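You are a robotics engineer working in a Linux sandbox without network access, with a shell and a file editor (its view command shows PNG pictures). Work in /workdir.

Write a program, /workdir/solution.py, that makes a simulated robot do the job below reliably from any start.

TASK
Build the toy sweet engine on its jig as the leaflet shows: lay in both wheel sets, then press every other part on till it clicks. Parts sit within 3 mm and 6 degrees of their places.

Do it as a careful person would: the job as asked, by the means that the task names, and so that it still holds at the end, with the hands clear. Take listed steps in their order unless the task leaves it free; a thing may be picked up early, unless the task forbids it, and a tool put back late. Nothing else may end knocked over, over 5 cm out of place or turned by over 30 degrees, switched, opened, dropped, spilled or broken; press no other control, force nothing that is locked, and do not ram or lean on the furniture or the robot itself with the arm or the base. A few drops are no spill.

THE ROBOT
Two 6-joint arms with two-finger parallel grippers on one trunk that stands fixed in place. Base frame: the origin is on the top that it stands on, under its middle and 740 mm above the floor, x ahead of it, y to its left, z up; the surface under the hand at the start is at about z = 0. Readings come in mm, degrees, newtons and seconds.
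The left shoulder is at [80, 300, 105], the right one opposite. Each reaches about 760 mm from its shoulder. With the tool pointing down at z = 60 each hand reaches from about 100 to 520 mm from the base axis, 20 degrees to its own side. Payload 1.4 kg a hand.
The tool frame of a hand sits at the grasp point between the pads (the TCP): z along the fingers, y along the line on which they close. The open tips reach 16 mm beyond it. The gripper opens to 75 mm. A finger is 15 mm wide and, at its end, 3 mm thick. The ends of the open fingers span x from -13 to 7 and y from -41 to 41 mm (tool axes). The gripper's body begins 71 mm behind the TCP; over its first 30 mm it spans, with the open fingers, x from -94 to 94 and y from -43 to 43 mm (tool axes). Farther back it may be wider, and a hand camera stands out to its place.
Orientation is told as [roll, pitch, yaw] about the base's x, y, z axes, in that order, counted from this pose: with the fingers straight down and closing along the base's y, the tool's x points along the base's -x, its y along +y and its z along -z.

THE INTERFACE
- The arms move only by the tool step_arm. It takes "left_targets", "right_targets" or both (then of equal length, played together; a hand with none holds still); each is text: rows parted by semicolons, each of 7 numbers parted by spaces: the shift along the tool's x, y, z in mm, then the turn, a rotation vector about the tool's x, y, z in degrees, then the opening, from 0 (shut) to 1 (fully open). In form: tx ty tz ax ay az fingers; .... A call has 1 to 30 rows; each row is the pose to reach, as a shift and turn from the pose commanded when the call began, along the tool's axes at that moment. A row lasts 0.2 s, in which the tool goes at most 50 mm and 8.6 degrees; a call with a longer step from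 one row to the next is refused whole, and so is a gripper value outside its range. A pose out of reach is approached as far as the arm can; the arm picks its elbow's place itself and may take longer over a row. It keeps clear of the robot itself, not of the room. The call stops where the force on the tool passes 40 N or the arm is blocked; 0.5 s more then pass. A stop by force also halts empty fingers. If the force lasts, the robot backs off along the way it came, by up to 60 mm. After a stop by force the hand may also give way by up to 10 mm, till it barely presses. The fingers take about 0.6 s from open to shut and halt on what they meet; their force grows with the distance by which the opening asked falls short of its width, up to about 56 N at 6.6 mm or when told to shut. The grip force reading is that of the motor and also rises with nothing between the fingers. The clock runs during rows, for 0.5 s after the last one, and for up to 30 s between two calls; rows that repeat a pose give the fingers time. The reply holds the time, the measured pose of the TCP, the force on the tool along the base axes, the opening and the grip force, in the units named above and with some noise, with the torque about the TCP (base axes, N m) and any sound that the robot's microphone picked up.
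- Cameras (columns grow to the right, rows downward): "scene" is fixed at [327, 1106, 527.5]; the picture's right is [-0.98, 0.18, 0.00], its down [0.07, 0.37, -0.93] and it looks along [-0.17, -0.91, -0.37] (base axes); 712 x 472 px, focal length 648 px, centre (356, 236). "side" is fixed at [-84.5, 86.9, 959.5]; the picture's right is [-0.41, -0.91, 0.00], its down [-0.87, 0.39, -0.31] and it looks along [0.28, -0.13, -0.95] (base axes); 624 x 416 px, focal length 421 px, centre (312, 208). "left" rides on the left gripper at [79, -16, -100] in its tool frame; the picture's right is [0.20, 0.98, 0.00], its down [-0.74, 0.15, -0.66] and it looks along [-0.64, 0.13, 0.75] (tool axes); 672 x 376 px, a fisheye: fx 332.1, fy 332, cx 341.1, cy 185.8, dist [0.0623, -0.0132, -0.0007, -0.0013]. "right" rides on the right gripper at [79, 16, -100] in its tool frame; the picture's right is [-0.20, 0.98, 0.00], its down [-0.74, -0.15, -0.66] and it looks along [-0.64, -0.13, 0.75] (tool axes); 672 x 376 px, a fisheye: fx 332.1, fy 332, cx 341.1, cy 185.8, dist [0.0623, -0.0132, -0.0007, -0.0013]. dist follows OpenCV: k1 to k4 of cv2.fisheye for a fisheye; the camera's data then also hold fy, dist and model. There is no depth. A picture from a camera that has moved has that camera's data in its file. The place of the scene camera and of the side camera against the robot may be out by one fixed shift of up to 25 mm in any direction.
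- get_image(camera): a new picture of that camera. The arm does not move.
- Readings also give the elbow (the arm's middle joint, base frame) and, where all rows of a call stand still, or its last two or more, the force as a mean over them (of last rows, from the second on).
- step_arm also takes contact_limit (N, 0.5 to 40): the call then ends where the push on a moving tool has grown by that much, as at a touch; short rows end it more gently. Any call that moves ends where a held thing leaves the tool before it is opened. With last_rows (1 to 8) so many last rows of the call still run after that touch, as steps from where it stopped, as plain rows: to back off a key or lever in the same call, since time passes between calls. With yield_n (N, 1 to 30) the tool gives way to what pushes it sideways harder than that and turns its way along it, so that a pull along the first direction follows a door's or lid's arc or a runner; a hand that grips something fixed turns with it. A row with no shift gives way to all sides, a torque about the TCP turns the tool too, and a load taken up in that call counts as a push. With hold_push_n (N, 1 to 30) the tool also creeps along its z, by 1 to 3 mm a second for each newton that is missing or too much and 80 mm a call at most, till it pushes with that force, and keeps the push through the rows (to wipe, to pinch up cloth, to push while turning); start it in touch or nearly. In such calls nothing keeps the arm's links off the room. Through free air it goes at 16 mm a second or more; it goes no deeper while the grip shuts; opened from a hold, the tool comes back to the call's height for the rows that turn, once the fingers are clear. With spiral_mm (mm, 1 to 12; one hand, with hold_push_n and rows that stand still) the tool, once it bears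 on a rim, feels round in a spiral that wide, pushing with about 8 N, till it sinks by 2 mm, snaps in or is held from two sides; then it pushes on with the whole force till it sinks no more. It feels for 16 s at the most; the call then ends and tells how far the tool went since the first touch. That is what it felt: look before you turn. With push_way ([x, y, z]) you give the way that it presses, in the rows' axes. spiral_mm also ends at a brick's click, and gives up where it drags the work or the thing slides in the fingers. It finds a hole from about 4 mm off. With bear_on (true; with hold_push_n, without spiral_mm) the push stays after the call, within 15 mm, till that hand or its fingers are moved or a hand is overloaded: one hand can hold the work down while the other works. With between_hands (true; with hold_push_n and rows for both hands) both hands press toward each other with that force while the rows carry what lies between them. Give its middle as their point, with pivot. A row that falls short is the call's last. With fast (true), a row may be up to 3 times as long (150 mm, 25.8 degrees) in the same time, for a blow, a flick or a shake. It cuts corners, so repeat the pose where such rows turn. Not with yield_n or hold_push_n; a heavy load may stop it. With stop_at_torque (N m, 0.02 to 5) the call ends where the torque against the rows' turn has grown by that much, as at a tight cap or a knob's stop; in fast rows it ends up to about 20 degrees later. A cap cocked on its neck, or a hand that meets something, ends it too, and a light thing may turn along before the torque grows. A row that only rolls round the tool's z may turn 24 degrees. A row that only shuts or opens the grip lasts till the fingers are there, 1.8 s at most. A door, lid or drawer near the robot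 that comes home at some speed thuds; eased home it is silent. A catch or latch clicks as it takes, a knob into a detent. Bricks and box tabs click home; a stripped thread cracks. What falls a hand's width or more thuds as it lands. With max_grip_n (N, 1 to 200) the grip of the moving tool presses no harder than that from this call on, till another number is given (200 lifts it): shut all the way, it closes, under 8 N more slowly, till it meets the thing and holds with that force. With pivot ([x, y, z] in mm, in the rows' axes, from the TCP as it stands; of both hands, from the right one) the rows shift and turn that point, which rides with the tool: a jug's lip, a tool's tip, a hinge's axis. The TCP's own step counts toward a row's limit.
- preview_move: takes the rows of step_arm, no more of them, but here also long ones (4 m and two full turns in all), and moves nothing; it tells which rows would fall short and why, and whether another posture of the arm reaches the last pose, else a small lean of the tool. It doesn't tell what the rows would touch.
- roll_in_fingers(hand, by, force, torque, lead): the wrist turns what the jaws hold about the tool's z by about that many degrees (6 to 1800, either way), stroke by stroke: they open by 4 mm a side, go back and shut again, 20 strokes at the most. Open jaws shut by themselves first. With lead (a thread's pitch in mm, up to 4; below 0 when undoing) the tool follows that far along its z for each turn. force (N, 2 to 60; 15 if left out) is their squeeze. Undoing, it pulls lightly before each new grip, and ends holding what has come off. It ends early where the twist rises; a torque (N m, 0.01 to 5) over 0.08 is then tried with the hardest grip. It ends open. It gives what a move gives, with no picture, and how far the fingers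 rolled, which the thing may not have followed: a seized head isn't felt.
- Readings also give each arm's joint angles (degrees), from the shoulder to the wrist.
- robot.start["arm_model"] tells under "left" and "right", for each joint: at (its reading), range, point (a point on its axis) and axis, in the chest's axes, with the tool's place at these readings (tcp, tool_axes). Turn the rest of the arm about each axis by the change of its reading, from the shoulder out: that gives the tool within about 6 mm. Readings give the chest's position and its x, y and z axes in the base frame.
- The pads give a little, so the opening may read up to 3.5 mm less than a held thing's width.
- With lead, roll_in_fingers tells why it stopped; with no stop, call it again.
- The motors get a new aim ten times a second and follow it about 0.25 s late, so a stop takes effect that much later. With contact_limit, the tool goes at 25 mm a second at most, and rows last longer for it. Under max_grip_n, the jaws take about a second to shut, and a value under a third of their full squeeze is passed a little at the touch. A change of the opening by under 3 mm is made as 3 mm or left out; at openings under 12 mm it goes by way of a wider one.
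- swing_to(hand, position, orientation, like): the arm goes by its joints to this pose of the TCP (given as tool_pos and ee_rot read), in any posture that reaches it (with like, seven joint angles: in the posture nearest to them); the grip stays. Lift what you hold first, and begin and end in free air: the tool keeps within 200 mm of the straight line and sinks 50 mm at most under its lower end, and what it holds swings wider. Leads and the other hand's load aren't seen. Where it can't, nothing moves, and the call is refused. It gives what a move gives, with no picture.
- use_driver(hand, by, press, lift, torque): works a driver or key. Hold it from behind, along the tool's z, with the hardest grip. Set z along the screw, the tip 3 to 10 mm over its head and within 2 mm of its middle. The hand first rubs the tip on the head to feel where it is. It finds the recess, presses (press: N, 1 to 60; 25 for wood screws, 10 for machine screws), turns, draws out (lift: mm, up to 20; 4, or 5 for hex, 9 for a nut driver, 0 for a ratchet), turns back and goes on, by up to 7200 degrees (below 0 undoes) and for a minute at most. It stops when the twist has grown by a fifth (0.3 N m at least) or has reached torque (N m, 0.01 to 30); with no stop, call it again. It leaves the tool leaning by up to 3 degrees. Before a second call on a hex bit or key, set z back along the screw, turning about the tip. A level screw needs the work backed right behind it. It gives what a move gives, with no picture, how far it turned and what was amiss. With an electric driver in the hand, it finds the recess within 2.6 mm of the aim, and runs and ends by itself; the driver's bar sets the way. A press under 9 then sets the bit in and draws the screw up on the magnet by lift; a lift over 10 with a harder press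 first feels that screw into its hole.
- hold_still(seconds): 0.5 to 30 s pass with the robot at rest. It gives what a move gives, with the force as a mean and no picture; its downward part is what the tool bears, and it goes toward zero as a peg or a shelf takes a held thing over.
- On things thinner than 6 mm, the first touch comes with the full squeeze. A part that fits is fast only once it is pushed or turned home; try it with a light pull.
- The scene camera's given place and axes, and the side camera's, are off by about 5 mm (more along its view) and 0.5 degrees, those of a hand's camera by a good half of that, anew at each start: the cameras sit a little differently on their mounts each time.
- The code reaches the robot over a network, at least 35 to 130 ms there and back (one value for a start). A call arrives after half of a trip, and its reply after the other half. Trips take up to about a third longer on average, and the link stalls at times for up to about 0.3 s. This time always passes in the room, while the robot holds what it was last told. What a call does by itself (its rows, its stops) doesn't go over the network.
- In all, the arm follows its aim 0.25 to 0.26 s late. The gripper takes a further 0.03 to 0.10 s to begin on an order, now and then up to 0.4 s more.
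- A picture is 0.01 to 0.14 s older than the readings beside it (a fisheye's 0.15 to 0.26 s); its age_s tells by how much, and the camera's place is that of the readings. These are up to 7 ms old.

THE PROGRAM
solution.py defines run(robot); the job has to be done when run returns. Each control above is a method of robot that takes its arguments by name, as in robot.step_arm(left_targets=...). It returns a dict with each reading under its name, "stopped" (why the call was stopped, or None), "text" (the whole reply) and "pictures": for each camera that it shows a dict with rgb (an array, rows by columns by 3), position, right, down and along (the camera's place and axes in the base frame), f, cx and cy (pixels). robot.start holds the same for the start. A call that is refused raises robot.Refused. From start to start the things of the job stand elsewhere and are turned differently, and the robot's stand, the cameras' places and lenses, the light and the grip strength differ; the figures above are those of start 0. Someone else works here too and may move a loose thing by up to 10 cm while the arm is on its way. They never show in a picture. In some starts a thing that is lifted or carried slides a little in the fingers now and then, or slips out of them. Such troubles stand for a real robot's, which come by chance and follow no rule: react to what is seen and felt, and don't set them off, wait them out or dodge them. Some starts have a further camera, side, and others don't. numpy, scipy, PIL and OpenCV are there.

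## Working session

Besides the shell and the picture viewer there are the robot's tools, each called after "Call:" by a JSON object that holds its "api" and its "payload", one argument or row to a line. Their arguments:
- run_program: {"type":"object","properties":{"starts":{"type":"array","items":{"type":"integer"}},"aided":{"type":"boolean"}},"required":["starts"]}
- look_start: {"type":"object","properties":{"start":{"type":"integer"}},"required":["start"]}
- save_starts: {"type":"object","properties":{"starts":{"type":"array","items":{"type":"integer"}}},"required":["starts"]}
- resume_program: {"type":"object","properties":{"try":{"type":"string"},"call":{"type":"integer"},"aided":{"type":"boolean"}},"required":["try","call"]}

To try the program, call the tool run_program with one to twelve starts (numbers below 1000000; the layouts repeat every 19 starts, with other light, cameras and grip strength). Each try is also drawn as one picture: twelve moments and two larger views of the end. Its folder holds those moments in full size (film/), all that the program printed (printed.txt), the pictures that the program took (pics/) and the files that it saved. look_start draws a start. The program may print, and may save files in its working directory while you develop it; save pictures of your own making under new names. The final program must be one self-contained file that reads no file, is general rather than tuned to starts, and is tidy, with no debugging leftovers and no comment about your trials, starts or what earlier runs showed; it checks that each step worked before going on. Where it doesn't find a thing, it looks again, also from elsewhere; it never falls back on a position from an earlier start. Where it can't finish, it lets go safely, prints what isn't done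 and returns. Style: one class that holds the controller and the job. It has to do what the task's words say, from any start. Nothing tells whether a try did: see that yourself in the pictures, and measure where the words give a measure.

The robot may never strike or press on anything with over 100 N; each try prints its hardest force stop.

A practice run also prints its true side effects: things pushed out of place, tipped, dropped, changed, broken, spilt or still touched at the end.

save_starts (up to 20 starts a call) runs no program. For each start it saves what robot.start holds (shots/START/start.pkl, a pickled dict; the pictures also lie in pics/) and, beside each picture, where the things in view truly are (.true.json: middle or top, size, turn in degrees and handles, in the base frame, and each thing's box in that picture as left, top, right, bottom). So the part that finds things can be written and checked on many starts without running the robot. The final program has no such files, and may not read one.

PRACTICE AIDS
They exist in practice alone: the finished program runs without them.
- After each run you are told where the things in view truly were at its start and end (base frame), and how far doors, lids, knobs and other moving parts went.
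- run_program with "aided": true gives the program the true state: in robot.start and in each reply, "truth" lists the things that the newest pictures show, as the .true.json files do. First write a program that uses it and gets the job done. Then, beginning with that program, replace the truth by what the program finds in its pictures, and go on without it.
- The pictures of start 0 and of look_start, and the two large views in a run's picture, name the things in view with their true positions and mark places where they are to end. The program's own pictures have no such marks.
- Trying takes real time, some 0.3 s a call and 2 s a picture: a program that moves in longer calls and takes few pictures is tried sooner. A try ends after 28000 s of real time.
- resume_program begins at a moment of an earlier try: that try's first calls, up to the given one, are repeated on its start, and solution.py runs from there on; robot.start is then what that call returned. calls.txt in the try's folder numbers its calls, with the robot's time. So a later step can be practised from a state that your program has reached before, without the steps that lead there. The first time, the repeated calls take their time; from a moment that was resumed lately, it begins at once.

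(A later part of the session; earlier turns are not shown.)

```bash
cd /workdir && cat mk.sh && wc -l src/*.py && ls runs tmp
```

```text
#!/bin/sh
cd /workdir; cat src/[a-h]_*.py > core.py; cat core.py src/dev.py $1 > solution.py; python3 -c "import ast;ast.parse(open('solution.py').read())"
  153 src/a_geometry.py
  145 src/b_models.py
  271 src/c_vision.py
   81 src/d_space.py
  102 src/dev.py
  280 src/e_belief.py
  123 src/f_motion.py
  125 src/g_plan.py
   85 src/h_job.py
 1365 total
runs:
002_start0
003_start9
004_start9
005_start10
006_start9
007_start9
008_start9
009_start9
010_start9
011_start9
012_start9

tmp:
D.pkl
a.png
b.png
ba.py
ba2.py
ba_small.pkl
c.png
cams.pkl
crops.py
dv.py
e1.py
e2.py
e3.py
e4.py
ed.py
exp1.py
fing.py
fitk.py
hist.py
kin.py
kin2.py
layouts.pkl
layouts.py
mont.py
ortho.py
p.py
play.pkl
show.py
t.py
t1.py
t10.py
t11.py
t12.py
t13.py
t14.py
t2.py
t3.py
t4.py
t5.py
t6.py
t7.py
t8.py
t9.py
```

```bash
cd /workdir && cat src/a_geometry.py src/b_models.py
```

```text
"""Builds the toy sweet engine on its jig.

The hand cameras fit edge models of the parts to their pictures. One Kalman filter turns these fits into
the poses of the parts and into a calibration of both arms. A planner takes each part to its seat, by way
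of the table where it has to be stood up, turned or passed to the other arm.

Units are mm, degrees and newtons. Poses are 4 x 4 matrices; the table is the plane z = 0.
"""
import copy
from types import SimpleNamespace as Record

import cv2
import numpy as np
from numpy.linalg import inv, norm
from scipy.linalg import block_diag
from scipy.ndimage import binary_opening
from scipy.spatial import ConvexHull
from scipy.spatial.transform import Rotation


# ---------------------------------------------------------------- poses

def shift(x=0.0, y=0.0, z=0.0):
    x, y, z = np.broadcast_arrays(x, y, z)
    pose = np.zeros(x.shape + (4, 4)) + np.eye(4)
    pose[..., 0, 3], pose[..., 1, 3], pose[..., 2, 3] = x, y, z
    return pose


def turn(axis, degrees):
    angle, i, j = np.radians(degrees), ("xyz".index(axis) + 1) % 3, ("xyz".index(axis) + 2) % 3
    pose = np.zeros(np.shape(angle) + (4, 4)) + np.eye(4)
    pose[..., i, i] = pose[..., j, j] = np.cos(angle)
    pose[..., j, i], pose[..., i, j] = np.sin(angle), -np.sin(angle)
    return pose


def twist(step):
    """The pose made of a shift and a rotation vector."""
    step = np.asarray(step, float)
    pose = shift(step[..., 0], step[..., 1], step[..., 2])
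    rotation = Rotation.from_rotvec(np.radians(step[..., 3:].reshape(-1, 3)))
    pose[..., :3, :3] = rotation.as_matrix().reshape(step.shape[:-1] + (3, 3))
    return pose


def untwist(pose):
    vector = Rotation.from_matrix(pose[..., :3, :3].reshape(-1, 3, 3)).as_rotvec(degrees=True)
    return np.concatenate([pose[..., :3, 3], vector.reshape(pose.shape[:-2] + (3,))], -1)


def carry(pose, points):
    """Points as seen from outside the pose; many poses give one set of points each."""
    origin = pose[:3, 3] if pose.ndim == 2 else pose[..., None, :3, 3]
    return points @ np.swapaxes(pose[..., :3, :3], -1, -2) + origin


def lattice(*axes):
    return np.stack(np.meshgrid(*axes, indexing="ij"), -1).reshape(-1, len(axes)).astype(float)


# ---------------------------------------------------------------- the arms

HANDS = ("left", "right")
SIDE = {"left": 1, "right": -1}
UPPER_ARM, FOREARM, ELBOW_BEND, WRIST_DROP = 264.0, 252.24, 13.76, 74.0
DOWN = turn("y", 180)
GRIPPER = DOWN @ shift(44, 0, 166.3)
JOINT_LOW = np.array([-140, -60, 28, -88, -88, -118.0])
JOINT_HIGH = np.array([140, 110, 168, 88, 88, 118.0])
FRICTION = np.array([0.42, 1.1, 1.0, 0.9, 0.8, 1.1])
PLAY = np.array([0.1, 0.05, 0.05, 0.27, 0.27, 0.55])

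# What may be wrong with an arm's readings: six numbers each, as prior mean and spread.
ARM_ERRORS = {
    "offset": (np.zeros(6), [0.6, 0.6, 0.6, 2.5, 2.5, 2.5]),
    "flex": ([0, 0.05, 0.05, 0.9, 1.2, 0], [0.001, 0.05, 0.08, 0.5, 0.6, 0.3]),
    "play": (PLAY, [0.06, 0.05, 0.05, 0.12, 0.12, 0.2]),
    "wander": (np.zeros(6), [0.05, 0.06, 0.06, 0.15, 0.15, 0.2]),
    "stand": ([0, 0, 0, 0, -0.3, 0], [5, 5, 5, 0.6, 0.6, 0.001]),
    "camera": (np.zeros(6), [3, 3, 4, 0.3, 0.3, 0.3]),
}


def shoulder(hand):
    return shift(60, 300 * SIDE[hand], 105)


def links(q):
    """Frames of the elbow, the two wrist pivots and the tool, seen from the shoulder."""
    elbow = turn("z", q[..., 0]) @ shift(20) @ turn("y", q[..., 1]) @ shift(z=UPPER_ARM)
    pitch = elbow @ turn("y", q[..., 2] - ELBOW_BEND) @ shift(z=FOREARM)
    roll = pitch @ turn("y", q[..., 3] + ELBOW_BEND - 180) @ shift(z=-WRIST_DROP)
    return elbow, pitch, roll, roll @ turn("x", -q[..., 4]) @ turn("z", -q[..., 5]) @ GRIPPER


def forward(q):
    return links(q)[-1]


def backward(tool):
    """Joint angles for a tool pose seen from the shoulder; out of reach gives a straight elbow."""
    wrist = tool @ inv(GRIPPER)
    x, y, z = np.moveaxis(wrist[..., :3, 3], -1, 0)
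    azimuth = np.arctan2(y, x)
    m = turn("z", -np.degrees(azimuth)) @ wrist
    pitch = np.arctan2(m[..., 0, 2], m[..., 2, 2])
    out, up = np.hypot(x, y) - 20 + WRIST_DROP * np.sin(pitch), z + WRIST_DROP * np.cos(pitch)
    bend = np.arccos(np.clip((out ** 2 + up ** 2 - UPPER_ARM ** 2 - FOREARM ** 2) / (2 * UPPER_ARM * FOREARM), -1, 1))
    lean = np.arctan2(out, up) - np.arctan2(FOREARM * np.sin(bend), UPPER_ARM + FOREARM * np.cos(bend))
    bend = bend + np.radians(ELBOW_BEND)
    return np.degrees(np.stack([azimuth, lean, bend, (pitch - lean - bend + 2 * np.pi) % (2 * np.pi) - np.pi,
                                np.arcsin(np.clip(m[..., 1, 2], -1, 1)), -np.arctan2(m[..., 1, 0], m[..., 1, 1])], -1))


def slack(q):
    """How far the joints are from their nearest limit."""
    return np.minimum(q - JOINT_LOW, JOINT_HIGH - q).min(-1)


def raised(q, height, inward=0.0):
    """The posture with the tool higher up; it keeps its orientation as far as the wrist allows."""
    tool = forward(q)
    radius = norm(tool[..., :2, 3], axis=-1)
    back = -inward * tool[..., :2, 3] / radius[..., None]
    upright = backward(shift(back[..., 0], back[..., 1], height) @ tool)
    upright[..., 2] = np.maximum(upright[..., 2], np.minimum(q[..., 2], JOINT_LOW[2] + 2))
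    swung = q - np.degrees(height / (radius - 20))[..., None] * np.eye(6)[1]
    share = np.clip((np.maximum(q[..., 3], 84) - q[..., 3]) / np.maximum(upright[..., 3] - q[..., 3], 1e-6), 0, 1)
    share = np.where(upright[..., 3] <= 84, 1, share)
    return swung + share[..., None] * (upright - swung)


def gravity_torque(q):
    elbow, pitch, roll, tool = links(q + 0.01 * np.eye(7, 6, -1))
    heights = [frame[:, 2, 3] for frame in (elbow, pitch, roll, tool @ shift(-35, 0, -85))]
    energy = np.array([1.2, 0.72, 0.62, 0.75]) @ heights * 9.81e-3
    return (energy[0] - energy[1:]) / np.radians(0.01)


def hand_points(gap):
    """Points on the fingers, and points on the rest of the hand, in the tool frame."""
    levels = [(16, -4.5, 0, 3), (11, -9.5, 0, 3.8), (6, -14, 0, 4.6), (-2, -21, 0.3, 6), (-11, -29.5, 0.7, 7.6),
              (-23, -40, 1.4, 12.5), (-35, -50, 2.1, 17.5)]
    fingers = [(x, side * (gap / 2 + y), z) for z, back, inner, outer in levels for side in (-1, 1)
               for x in np.linspace(back, 6.4, 3) for y in (inner, outer)]
    rail = lattice([-62, -28, 7], [-gap / 2 - 23, 0, gap / 2 + 23], [-50])
    body = lattice([-94, -45, 10], [-50, -17, 17, 50], [-66, -95])
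    camera = lattice([50, 94], [-40, 0, 40], [-80, -115])
    motors = lattice([-90, 2], [-45, 45], [-140, -190])
    return np.array(fingers), np.vstack([rail, body, camera, motors])


# ---------------------------------------------------------------- the parts

TABLE, GREY, BLACK, RED, ORANGE, YELLOW, GREEN, BLUE, WHITE, SWEETS, RED_HOLE, ORANGE_HOLE, GREEN_HOLE, BLUE_HOLE = range(14)
TINTS = np.array([[150, 140, 118], [130, 130, 128], [38, 38, 38], [135, 38, 33], [170, 95, 38], [165, 142, 35],
                  [38, 95, 48], [35, 68, 125], [170, 180, 180], [90, 75, 75], [40, 8, 8], [55, 22, 8], [12, 32, 15],
                  [8, 18, 40]], np.float32)
BOTH = (-1, 1)


def box(colour, xs, ys, zs):
    return colour, lattice(xs, ys, zs)


def prism(colour, axis, ends, profile):
    return colour, np.array([np.insert(np.array(p, float), "xyz".index(axis), e) for p in profile for e in ends])


def lathe(colour, axis, centre, profile, sides=24):
    angles = np.arange(sides) * 2 * np.pi / sides
    ring = np.c_[np.cos(angles), np.sin(angles)] * 2 / (1 + np.cos(np.pi / sides))
    return colour, np.vstack([np.insert(centre + radius * ring, "xyz".index(axis), at, axis=1) for at, radius in profile])


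def disc(colour, axis, centre, radius, ends, sides=16):
    return lathe(colour, axis, centre, [(end, radius) for end in ends], sides)


def peg(colour, centre, radius, foot):
    return lathe(colour, "z", centre, [(foot, radius), (foot + 5.3, radius), (foot + 5.9, radius - 0.6)], 16)


def hole(colour, centre, radius, z):
    return disc(colour, "z", centre, radius, (z - 0.03, z + 0.03))


def shape(*solids, lowest=-np.inf):
    """A model made of coloured convex solids: its faces for ray casting and samples along its edges."""
    planes, rows = [], []
    for number, (_, corners) in enumerate(solids):
        hull = ConvexHull(corners)
        faces = hull.equations
        planes.append(faces[np.unique(faces.round(4), axis=0, return_index=True)[1]])
        for i, neighbours in enumerate(hull.neighbors):
            for opposite, j in enumerate(neighbours):
                a, b = corners[np.delete(hull.simplices[i], opposite)]
                length, flatness = norm(b - a), faces[i, :3] @ faces[j, :3]
                count = max(1, round(length / 1.5))
                if j > i and flatness < 0.9999 and length > 0.3:
                    rows += [[*(a + share * (b - a)), *((b - a) / count), *faces[i, :3], *faces[j, :3], flatness, number]
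                             for share in (np.arange(count) + 0.5) / count]
    rows, colours = np.array(rows), np.array([colour for colour, _ in solids])
    owner = rows[:, 13].astype(int)
    buried = np.array([(rows[:, :3] @ p[:, :3].T + p[:, 3]).max(1) < 0.01 for p in planes]).T
    buried[np.arange(len(rows)), owner] = False
    rows = rows[~(buried & (colours == colours[owner, None])).any(1) & (rows[:, 2] > lowest)]
    corners = np.vstack([c for _, c in solids])
    corners = corners[ConvexHull(corners).vertices]
    middles = np.array([(c.min(0) + c.max(0)) / 2 for _, c in solids])
    centre = (corners.min(0) + corners.max(0)) / 2
    return Record(solids=[c for _, c in solids], planes=planes, colours=colours, middles=middles,
                  radii=np.array([norm(c - m, axis=1).max() for (_, c), m in zip(solids, middles)]),
                  points=rows[:, :3], spans=rows[:, 3:6], normals=(rows[:, 6:9], rows[:, 9:12]), sharp=rows[:, 12] < 0.88,
                  corners=corners, centre=centre, radius=norm(corners - centre, axis=1).max())


def slot_wall(x, side):
    return [(x + side * 3.25, 18), (x + side * 3.25, 26), (x + side * 5.15, 28)]


def window(side, half):
    outline = [(0.86, 25.1), (8.6, 25.1), (10.6, 26.1), (11.6, 28.1), (11.6, 37.7), (10.6, 39.7), (8.6, 40.7), (0.86, 40.7)]
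    return prism(WHITE, "y", (side * 15.87, side * 15.93), [(half * x, z) for x, z in outline])


def finger(side):
    levels = [(16.16, -4.45, 6.29, -0.1, 2.89), (6.7, -13.68, 6.45, -0.1, 4.47), (-11.16, -29.53, 6.54, 0.71, 7.57),
              (-48, -62.05, 6.64, 2.93, 22.8)]
    rings = [lattice((back, front), (side * inner, side * outer), [z]) for z, back, front, inner, outer in levels]
    return shape((BLACK, np.vstack(rings[:3])), (BLACK, np.vstack(rings[2:])), lowest=-44)


FINGERS = {side: finger(side) for side in BOTH}
RAIL = shape(box(BLACK, (-60, 10), (-65, 65), (-90, -48)))

# Every part's x points to the rear of the finished engine, and its z up from its underside.
JIG = shape(box(GREY, (-104.6, 99.6), (-44.7, 44.7), (0, 5)), box(GREY, (-80.6, 66.3), (-11, 11), (5, 14)),
            *[box(GREY, (-17.75, 17.75), (s * 15.9, s * 20.6), (5, 20.3)) for s in BOTH],
            *[box(GREY, xs, (-11.8, 11.8), (5, 18.3)) for xs in ((66.3, 73.5), (-87.8, -80.6))])
CHASSIS = shape(box(BLACK, (-66, 66), (-15, 15), (14, 19)),
                prism(BLACK, "y", (-15, 15), slot_wall(-40, 1) + slot_wall(40, -1)),
                *[prism(BLACK, "y", (-15, 15), slot_wall(s * 40, s) + [(s * 66, 18), (s * 66, 28)]) for s in BOTH],
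                peg(BLACK, (-18, 0), 4, 28), peg(BLACK, (18, 0), 2.8, 28),
                prism(YELLOW, "y", (-15, 15), [(-66, 14), (-66, 27.3), (-66.2, 27.3), (-80.2, 16.5), (-80.2, 14)]))
WHEELS = shape(disc(BLACK, "y", (0, 0), 2.5, (-18.5, 18.5)),
               *[disc(colour, "y", (0, 0), radius, (s * inner, s * outer), sides) for s in BOTH for colour, radius, inner, outer, sides
                 in ((BLUE, 14, 18.5, 23.55, 32), (YELLOW, 6, 23.55, 24.5, 16), (BLACK, 5, 16.2, 18.5, 16))])
DECK = shape(box(RED, (-67.9, 67.9), (-17, 17), (0, 8.9)), hole(RED_HOLE, (-18, 0), 4.5, 8.9), hole(RED_HOLE, (18, 0), 3.3, 8.9),
             peg(RED, (-52, 0), 4, 8.9), *[peg(RED, at, 2.75, 8.9) for at in ((-6, 0), (25, 9), (25, -9), (56, 7), (56, -7))])
BOILER = shape(box(GREEN, (-34.2, 33.85), (-10.75, 10.75), (0, 8.1)), box(GREEN, (-33, 32.65), (-7, 7), (34.8, 38.8)),
               disc(GREEN, "x", (0, 21.9), 14.9, (28.8, 33.85), 32), disc(BLACK, "x", (0, 21.9), 14.9, (-34.2, -27), 32),
               disc(SWEETS, "x", (0, 21.9), 14.4, (-27, 28.8), 32), disc(YELLOW, "x", (0, 21.9), 4.6, (-36.2, -34.2)),
               peg(GREEN, (-22.2, 0), 3.45, 38.8), peg(GREEN, (9.9, 0), 2.75, 38.8),
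               hole(GREEN_HOLE, (-22.2, 0), 4.5, 0), hole(GREEN_HOLE, (23.8, 0), 3.3, 0))
CAB = shape(box(BLUE, (-17.8, 17.8), (-15.9, 15.9), (0, 45.8)), *[peg(BLUE, (0, s * 10.4), 2.75, 45.9) for s in BOTH],
            *[hole(BLUE_HOLE, (0, s * 9), 3.3, 0) for s in BOTH], *[window(s, half) for s in BOTH for half in BOTH],
            *[box(YELLOW, (-13.6, 13.6), (s * 15.87, s * 15.93), (15.65, 17.85)) for s in BOTH])
BUNKER = shape(box(ORANGE, (-10.4, 10.4), (-15.9, 15.9), (0, 22.6)), *[hole(ORANGE_HOLE, (0, s * 7), 3.3, 0) for s in BOTH],
               *[lathe(BLACK, "z", at, [(22.6, 4), (24.7, 3), (26.15, 1)], 12) for at in lattice((-4.7, 4.7), (-9.2, 0, 9.2))])
ROOF = shape(prism(RED, "x", (-21.45, 21.45), [(s * y, z) for s in BOTH for y, z in ((18.95, 0), (18.95, 7.85), (14.1, 12.95))]))
CHIMNEY = shape(disc(BLACK, "z", (0, 0), 6.85, (0, 17.2), 24), lathe(BLACK, "z", (0, 0), [(17.2, 6.85), (24.8, 10.5), (26.8, 10.5)]))
DOME = shape(lathe(YELLOW, "z", (0, 0), [(0, 7.5)] + [(11.7 + 7.35 * np.sin(a), 7.5 * np.cos(a)) for a in np.radians(range(0, 90, 20))]),
             hole(ORANGE_HOLE, (0, 0), 3.3, 0))


def part(model, colour, order, base, seat, tilts, grips):
    """A kind of part. order: its symmetry about z. tilts: how it may rest on the table besides upright.
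    grips: closing axis, width, height of the point between the pads, and how far the tips pass that point."""
    faces = []
    for axis, angle in [("x", 0)] + tilts:
        tilted = turn(axis, angle) @ shift(*-model.centre)
        faces.append(shift(z=-carry(tilted, model.corners)[:, 2].min()) @ tilted)
    coloured = np.vstack([corners for corners, own in zip(model.solids, model.colours) if own == colour])
    key = (coloured.min(0) + coloured.max(0)) / 2
    return Record(shape=model, colour=colour, key=key, key_radius=norm(coloured - key, axis=1).max(), order=order,
                  base=base, seat=seat, faces=faces, grips=grips)


# In the leaflet's order; each seat is a pose in the frame of what the part goes on.
PARTS = {
    "front wheels": part(WHEELS, BLUE, 2, "chassis", shift(-40, 0, 21.5), [], [("y", 49, 0, 6)]),
    "rear wheels": part(WHEELS, BLUE, 2, "chassis", shift(40, 0, 21.5), [], [("y", 49, 0, 6)]),
    "deck": part(DECK, RED, 1, "chassis", shift(0, 0, 28), [], [("y", 34, 4.5, 2.5)]),
    "boiler": part(BOILER, GREEN, 1, "deck", shift(-29.8, 0, 9), [("x", a) for a in (80, -80, 101, -101)],
                   [("y", 29, 22, 7), ("x", 70, 22, 8)]),
    "cab": part(CAB, BLUE, 2, "deck", shift(25, 0, 9), [("x", 90), ("y", 90)], [("y", 32, 35, 8), ("x", 36, 23, 8)]),
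    "bunker": part(BUNKER, ORANGE, 2, "deck", shift(56, 0, 9), [("y", 90), ("x", 90), ("x", 180)],
                   [("y", 32, 13, 4.5), ("x", 21, 12, 5)]),
    "roof": part(ROOF, RED, 2, "cab", shift(0, 0, 46), [("y", 90), ("x", 180)], [("y", 38, 4.5, 2.5), ("x", 43, 5, 3)]),
    "chimney": part(CHIMNEY, BLACK, 24, "boiler", shift(-22.2, 0, 39), [("x", 81.6), ("x", 180)], [("x", 21, 25, 4.5)]),
    "dome": part(DOME, YELLOW, 24, "boiler", shift(9.9, 0, 39), [("x", 90)], [("x", 15, 7, 3)]),
}
KINDS = {"chassis": part(shape(*zip([*JIG.colours, *CHASSIS.colours], JIG.solids + CHASSIS.solids)), YELLOW, 1, None, None, [], []), **PARTS}
SHAPES = {"chassis": CHASSIS, "jig": JIG, **{name: kind.shape for name, kind in PARTS.items()}}
```

```bash
cd /workdir && cat src/c_vision.py
```

```text
# ---------------------------------------------------------------- pictures

def project(lens, points):
    off_axis = np.hypot(points[..., 0], points[..., 1]) + 1e-9
    angle = np.arctan2(off_axis, points[..., 2])
    scale = angle * np.polyval([*lens["dist"][::-1], 1], np.minimum(angle, 1.3) ** 2) / off_axis
    return points[..., :2] * scale[..., None] * (lens["f"], lens["fy"]) + (lens["cx"], lens["cy"])


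def rays(lens, pixels):
    flat = (pixels - (lens["cx"], lens["cy"])) / (lens["f"], lens["fy"])
    angle = radius = norm(flat, axis=-1, keepdims=True) + 1e-9
    for _ in range(5):
        angle = radius / np.polyval([*lens["dist"][::-1], 1], angle ** 2)
    return np.concatenate([flat * np.sin(angle) / radius, np.cos(angle)], -1)


def camera_pose(picture):
    u, _, v = np.linalg.svd(np.array([picture["right"], picture["down"], picture["along"]]).T)
    pose = shift(*picture["position"])
    pose[:3, :3] = u @ v
    return pose


def features(rgb, table):
    """Brightness and two chroma values, all relative to the table; shade changes only the first."""
    red, green, blue = np.moveaxis(np.log((rgb + 12) / (table + 12)), -1, 0)
    return np.stack([(red + green + blue) / 3, 2 * (red - green), 2 * blue - red - green], -1)


PALETTE = features(TINTS, TINTS[TABLE])


def likeness():
    """How well each colour of a model (row) agrees with each label of a pixel (column)."""
    table = np.eye(len(TINTS))
    for colour, labels, credit in ((GREY, [TABLE, BLACK], 0.3), (BLACK, [GREY], 0.6), (WHITE, [GREY, TABLE, BLUE], 1),
                                   (SWEETS, range(GREY, WHITE), 1), (SWEETS, [TABLE], 0.5), (RED_HOLE, [RED, BLACK], 1),
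                                   (ORANGE_HOLE, [ORANGE, YELLOW, RED, BLACK], 1), (GREEN_HOLE, [GREEN, BLACK], 1),
                                   (BLUE_HOLE, [BLUE, BLACK], 1), (GREEN, [BLACK], 0.4), (BLUE, [BLACK], 0.4)):
        table[colour, list(labels)] = credit
    return table


LIKENESS = likeness()


def table_colour(rgb, guess):
    """The table is the warmest of the pale surfaces; an earlier estimate gives its chroma at once."""
    pixels = cv2.blur(rgb, (5, 5))[::4, ::4].reshape(-1, 3)
    pixels = pixels[(pixels.min(1) > 50) & (pixels.max(1) < np.minimum(1.75 * pixels.min(1), 250))]
    if guess is None:
        warmth = pixels[:, 0] / pixels[:, 2]
        guess = np.median(pixels[warmth > np.percentile(warmth, 75)], 0)
    for _ in range(3):
        alike = pixels[norm(features(pixels, guess)[:, 1:], axis=1) < 0.1]
        if len(alike) > 300:
            guess = np.median(alike, 0)
    return guess


def prepare(picture, guess):
    """What the fits need of a picture: colour features, linear light and a label for each pixel."""
    rgb = picture["rgb"].astype(np.float32)
    table = table_colour(rgb, guess)
    smooth = cv2.GaussianBlur(rgb, (0, 0), 0.7)
    hue, saturation, value = cv2.split(cv2.cvtColor((smooth + 4) * TINTS[TABLE] / table, cv2.COLOR_RGB2HSV))
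    vivid = np.array([RED, ORANGE, YELLOW, GREEN, BLUE, RED])[np.digitize(hue, (14, 38, 75, 180, 290))]
    labels = np.where(value < 68, BLACK, GREY)
    soft = features(cv2.GaussianBlur(rgb, (0, 0), 1.5), table)
    bare = (np.abs(soft[..., 1]) < 0.08) & (np.abs(soft[..., 2]) < 0.09) & (soft[..., 0] > -0.55)
    labels[bare] = TABLE
    needed = np.where(vivid >= GREEN, 0.6, 1)
    labels = np.where((saturation > 0.4 * needed) & (saturation * value > 17 * needed), vivid, labels).astype(np.uint8)
    return Record(lens=picture, table=table, features=features(smooth, table), light=(rgb / 140) ** 2.2 * 64,
                  labels=labels, size=np.array(labels.shape[::-1]))


def cast(items, directions):
    """Depth, colour and number of the first item on each ray. Items are (shape, pose in the camera)."""
    depth, colour = np.full(len(directions), np.inf), np.full(len(directions), TABLE)
    owner = np.full(len(directions), -1)
    for number, (model, pose) in enumerate(items):
        eye, local = -pose[:3, 3] @ pose[:3, :3], directions @ pose[:3, :3]
        middles = model.middles - eye
        near = (middles ** 2).sum(1) - (local @ middles.T) ** 2 < model.radii ** 2
        for k in np.flatnonzero(near.any(0)):
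            rows, planes = np.flatnonzero(near[:, k]), model.planes[k]
            slope = local[rows] @ planes[:, :3].T + 1e-12
            reach = -(planes[:, :3] @ eye + planes[:, 3]) / slope
            enter, leave = np.where(slope < 0, reach, -np.inf).max(1), np.where(slope > 0, reach, np.inf).min(1)
            hit = (enter > 0) & (enter < leave) & (enter < depth[rows])
            depth[rows[hit]], colour[rows[hit]], owner[rows[hit]] = enter[hit], model.colours[k], number
    return depth, colour, owner


def outline(view, item, others):
    """The visible edge samples of an item, with the colours expected on both sides."""
    model, pose = item
    sight = -pose[:3, 3] @ pose[:3, :3] - model.points
    a, b = [(normals * sight).sum(1) for normals in model.normals]
    rows = np.flatnonzero((a * b < 0) | (model.sharp & (a > 0) & (b > 0)))
    points = carry(pose, model.points[rows])
    pixels = project(view.lens, points)
    inside = (pixels > 3).all(1) & (pixels < view.size - 4).all(1) & (points[:, 2] > 10)
    rows, points, pixels = rows[inside], points[inside], pixels[inside]
    along = 10 * (project(view.lens, points + 0.1 * model.spans[rows] @ pose[:3, :3].T) - pixels)
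    length, distance = norm(along, axis=1) + 1e-9, norm(points, axis=1)
    across = along[:, ::-1] * (1, -1) / length[:, None]
    directions = rays(view.lens, np.vstack([pixels, pixels - 1.2 * across, pixels + 1.2 * across]))
    depth, colour, owner = [x.reshape(3, -1) for x in cast([item, *others], directions)]
    seen = (depth[0] > distance - 0.35) & (owner[1:] == 0).any(0) & ~((owner[1:] > 0) & (depth[1:] < distance - 4)).any(0)
    return Record(points=model.points[rows[seen]], across=across[seen], sides=colour[1:, seen],
                  weight=np.minimum(length[seen] / 3, 1.5), plain=(colour[1] == colour[2])[seen])


def profiles(image, pixels, across, steps):
    along = across[:, ::-1] * (-1, 1)
    spots = [(pixels + k * along)[:, None] + steps[:, None] * across[:, None] for k in (-1, 0, 1)]
    return sum(cv2.remap(image, s.astype(np.float32), None, cv2.INTER_CUBIC, borderMode=cv2.BORDER_REPLICATE) for s in spots) / 3


def find_edges(view, edge, pixels, reach):
    """For each sample: how far off the picture's edge is, in pixels, and how sure that is (0 to 1)."""
    steps = np.arange(-reach - 2.5, reach + 2.6, 0.5)
    colours, light = profiles(view.features, pixels, edge.across, steps), profiles(view.light, pixels, edge.across, steps)
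    change, slope, steps = colours[:, 6:] - colours[:, :-6], norm(light[:, 4:-2] - light[:, 2:-4], axis=2), steps[3:-3]
    before, after = PALETTE[edge.sides]
    contrast = (after - before) / np.maximum(norm(after - before, axis=1), 0.1)[:, None] ** 2
    merit = np.einsum("nsk,nk->ns", change, contrast)
    merit = np.where(edge.plain[:, None], np.clip(np.abs(change[..., 0]) / 0.25, 0, 1.5), merit.clip(0, 1) + 0.1 * merit.clip(0, 2))
    merit /= 1 + np.minimum(((colours[:, :-6, 1:] - before[:, None, 1:]) ** 2).sum(2),
                            ((colours[:, 6:, 1:] - after[:, None, 1:]) ** 2).sum(2)) / 0.36
    rows = np.arange(len(pixels))
    best = (merit * np.exp(-0.5 * (steps / (1.2 * reach)) ** 2))[:, 2:-2].argmax(1) + 2
    nearby = np.clip(best[:, None] + np.arange(-3, 4), 1, len(steps) - 2)
    top = nearby[rows, slope[rows[:, None], nearby].argmax(1)]
    left, middle, right = (slope[rows, top + k] for k in (-1, 0, 1))
    peak = (middle >= left) & (middle >= right)
    offset = steps[top] + peak * 0.25 * (left - right) / np.minimum(left - 2 * middle + right, -1e-3)
    strength = middle / 12 / (light[rows, top + 3].mean(1).clip(1) / 64) ** 0.55
    return offset, np.clip((merit[rows, best] - 0.15) / 0.22, 0, 1) * np.where(peak, 1, 0.2) * strength.clip(0, 1) ** 2


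def align(view, items, others, spread, reach):
    """Moves the items onto the picture's edges, as far as their joint covariance lets them.

    Steps are twists about each item's centre. Gives the new items and, for each, the
    information matrix and gradient of its edges and the share of them that were found in place."""
    starts = [pose @ shift(*model.centre) for model, pose in items]
    step, stiffness = np.zeros((len(items), 6)), inv(spread)
    reaches = [r for r in (24, 16, 10, 6) if r < 1.5 * reach] + [4, 3, 2]
    for number, reach in enumerate(reaches):
        if number == 0 or reach in (10, 4, 2):
            edges = [outline(view, item, items[:k] + items[k + 1:] + others) for k, item in enumerate(items)]
        terms = []
        for (model, pose), edge in zip(items, edges):
            if len(edge.points) == 0:
                terms.append((np.zeros((0, 6)), np.zeros(0), np.zeros(0)))
                continue
            pixels = project(view.lens, carry(pose, edge.points + 0.01 * np.eye(4, 3, -1)[:, None]))
            gradient = ((pixels[1:] - pixels[0]) * edge.across).sum(2).T / 0.01
            offset, sure = find_edges(view, edge, pixels[0], reach)
            jacobian = np.c_[gradient, np.radians(np.cross(edge.points - model.centre, gradient))]
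            terms.append((jacobian, offset, sure * edge.weight * np.where(edge.plain, 0.5 * (reach < 5), 1)))
        change = np.zeros_like(step)
        for scale in (0.6, 0.6, 0.4, 0.25, 0.25):
            weights = [w / (1 + ((r - j @ c) / (scale * reach)) ** 2) / (0.75 * reach ** 2) for (j, r, w), c in zip(terms, change)]
            information = [j.T @ (j * w[:, None]) for (j, _, _), w in zip(terms, weights)]
            pull = np.array([j.T @ (w * r) for (j, r, _), w in zip(terms, weights)])
            change = np.linalg.solve(block_diag(*information) + stiffness, pull.ravel() - stiffness @ step.ravel()).reshape(-1, 6)
        step += change
        items = [(model, start @ twist(s) @ shift(*-model.centre)) for (model, _), start, s in zip(items, starts, step)]
    fits = []
    for edge, (j, r, w), h, g, c in zip(edges, terms, information, pull, change):
        length = (edge.weight * np.where(edge.plain, 0.15, 1)).sum()
        found = (w * np.where(edge.plain, 0.3, 1) * np.exp(-0.5 * (r - j @ c) ** 2)).sum()
        fits.append(Record(information=h, gradient=g - h @ c, length=length, found=found / (length + 1e-6)))
    return items, fits


def window_round(view, middle, radius, count=700):
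    """Rays and labels of pixels that cover a ball given in the camera frame, and the share inside the picture."""
    grid = lattice(*[np.linspace(-1, 1, round((count * 4 / np.pi) ** 0.5))] * 2)
    side = np.cross(middle, (0, 1, 0.01))
    axes = np.array([side / norm(side), np.cross(middle, side) / norm(np.cross(middle, side))])
    points = middle + radius * grid[norm(grid, axis=1) <= 1] @ axes
    pixels = np.rint(project(view.lens, points)).astype(int)
    inside = (pixels >= 0).all(1) & (pixels < view.size).all(1) & (points[:, 2] > 10)
    labels = view.labels[pixels[:, 1].clip(0, view.size[1] - 1), pixels[:, 0].clip(0, view.size[0] - 1)]
    return Record(rays=points / norm(points, axis=1, keepdims=True), labels=labels, inside=inside)


def overlap(patch, item, behind):
    """How well an item explains the colours of a patch, and the share of it that is in sight.
    behind is what cast gives there for all else that is known."""
    depth, colour, owner = cast([item], patch.rays)
    shown = (depth < behind[0]) & patch.inside
    stray = (patch.labels >= BLACK) & (behind[1] < BLACK) & ~shown & patch.inside
    agreeing = LIKENESS[colour, patch.labels] * shown
    return agreeing.sum() / max(shown.sum() + stray.sum(), 1), shown.sum() / max((owner == 0).sum(), 1)


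def silhouettes(view, items, margin):
    """A mask of the pixels on or near the items."""
    mask = np.zeros(view.labels.shape, np.uint8)
    for model, pose in items:
        points = carry(pose, model.points)
        if points[:, 2].max() > 10:
            for corners in model.solids:
                middles = (corners[:, None] + corners[None, ::max(1, len(corners) // 8)]).reshape(-1, 3) / 2
                points = carry(pose, np.vstack([corners, middles]))
                if (points[:, 2] > 1).sum() > 2:
                    cv2.fillConvexPoly(mask, cv2.convexHull(np.rint(project(view.lens, points[points[:, 2] > 1])).astype(np.int32)), 1)
    return cv2.dilate(mask, np.ones((2 * margin + 1,) * 2, np.uint8)) > 0


def on_level(camera, direction, height):
    """Where a ray of the camera meets a level plane."""
    direction = camera[:3, :3] @ direction
    return camera[:3, 3] + direction * (height - camera[2, 3]) / min(direction[2], -0.01)


def colour_seeds(view, camera, kind, hidden):
    """Directions of the blobs on the table that have a part's colour and roughly its size."""
    mask = cv2.morphologyEx(((view.labels == kind.colour) & ~hidden).astype(np.uint8), cv2.MORPH_OPEN, np.ones((3, 3)))
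    _, _, stats, centroids = cv2.connectedComponentsWithStats(mask)
    coloured = rays(view.lens, np.argwhere(mask[::2, ::2])[:, ::-1] * 2.0)
    height, seeds = carry(kind.faces[0], kind.key)[2], []
    for area, direction in zip(stats[1:, cv2.CC_STAT_AREA], rays(view.lens, centroids[1:])):
        place = on_level(camera, direction, height)
        distance = norm(place - camera[:3, 3])
        angle = kind.key_radius / distance
        filling = area / (np.pi * (angle * view.lens["f"]) ** 2)
        if distance > 600 or not (-30 < place[0] < 580 and abs(place[1]) < 620 and 0.03 < filling < 1.5):
            continue
        for width in (2, 1.5, 1.25, 1.25):
            middle = coloured[coloured @ direction > np.cos(width * angle)].sum(0) + 1e-6 * direction
            direction = middle / norm(middle)
        if all(direction @ other < np.cos(0.3 * angle) for other in seeds):
            seeds.append(direction)
    return seeds


def rough_poses(view, camera, kind, direction, others):
    """The best few resting poses (merit, face, pose) of a part for a blob, judged by colours alone.
    A blob with no table round it, such as a drawing on the leaflet, has none."""
    eye, height = inv(camera), carry(kind.faces[0], kind.key)[2]
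    radius = 1.2 * norm(kind.shape.corners - kind.key, axis=1).max()
    middle = carry(eye, on_level(camera, direction, height))
    patch = window_round(view, middle, radius + 12, 400)
    ring, expected = patch.inside & (norm(np.cross(patch.rays, middle), axis=1) > radius), cast(others, patch.rays)[1]
    if (ring & (expected == TABLE) & (patch.labels != TABLE)).sum() > 0.6 * ring.sum():
        return []
    patch = window_round(view, middle, radius, 900)
    behind, found = cast(others, patch.rays), []
    for number, face in enumerate(kind.faces):
        key, poses, merits = carry(face, kind.key), [], []
        for yaw in range(0, 360 // (kind.order if abs(face[2, 2]) > 0.99 else 1), 12 if radius > 60 else 20):
            pose = shift(*on_level(camera, direction, key[2])) @ turn("z", yaw) @ shift(*-key) @ face
            depth, colour, _ = cast([(kind.shape, eye @ pose)], patch.rays)
            mine = (colour == kind.colour) & (depth < behind[0]) & patch.inside
            if mine.sum() > 15:
                pose = shift(*on_level(camera, direction, key[2]) - on_level(camera, patch.rays[mine].mean(0), key[2])) @ pose
            poses.append(pose)
            merits.append(overlap(patch, (kind.shape, eye @ pose), behind)[0])
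        peaks = (merits >= np.roll(merits, 1)) & (merits >= np.roll(merits, -1))
        found += [(merits[k], number, poses[k]) for k in np.flatnonzero(peaks)]
    return sorted(found, key=lambda entry: -entry[0])[:6]
```

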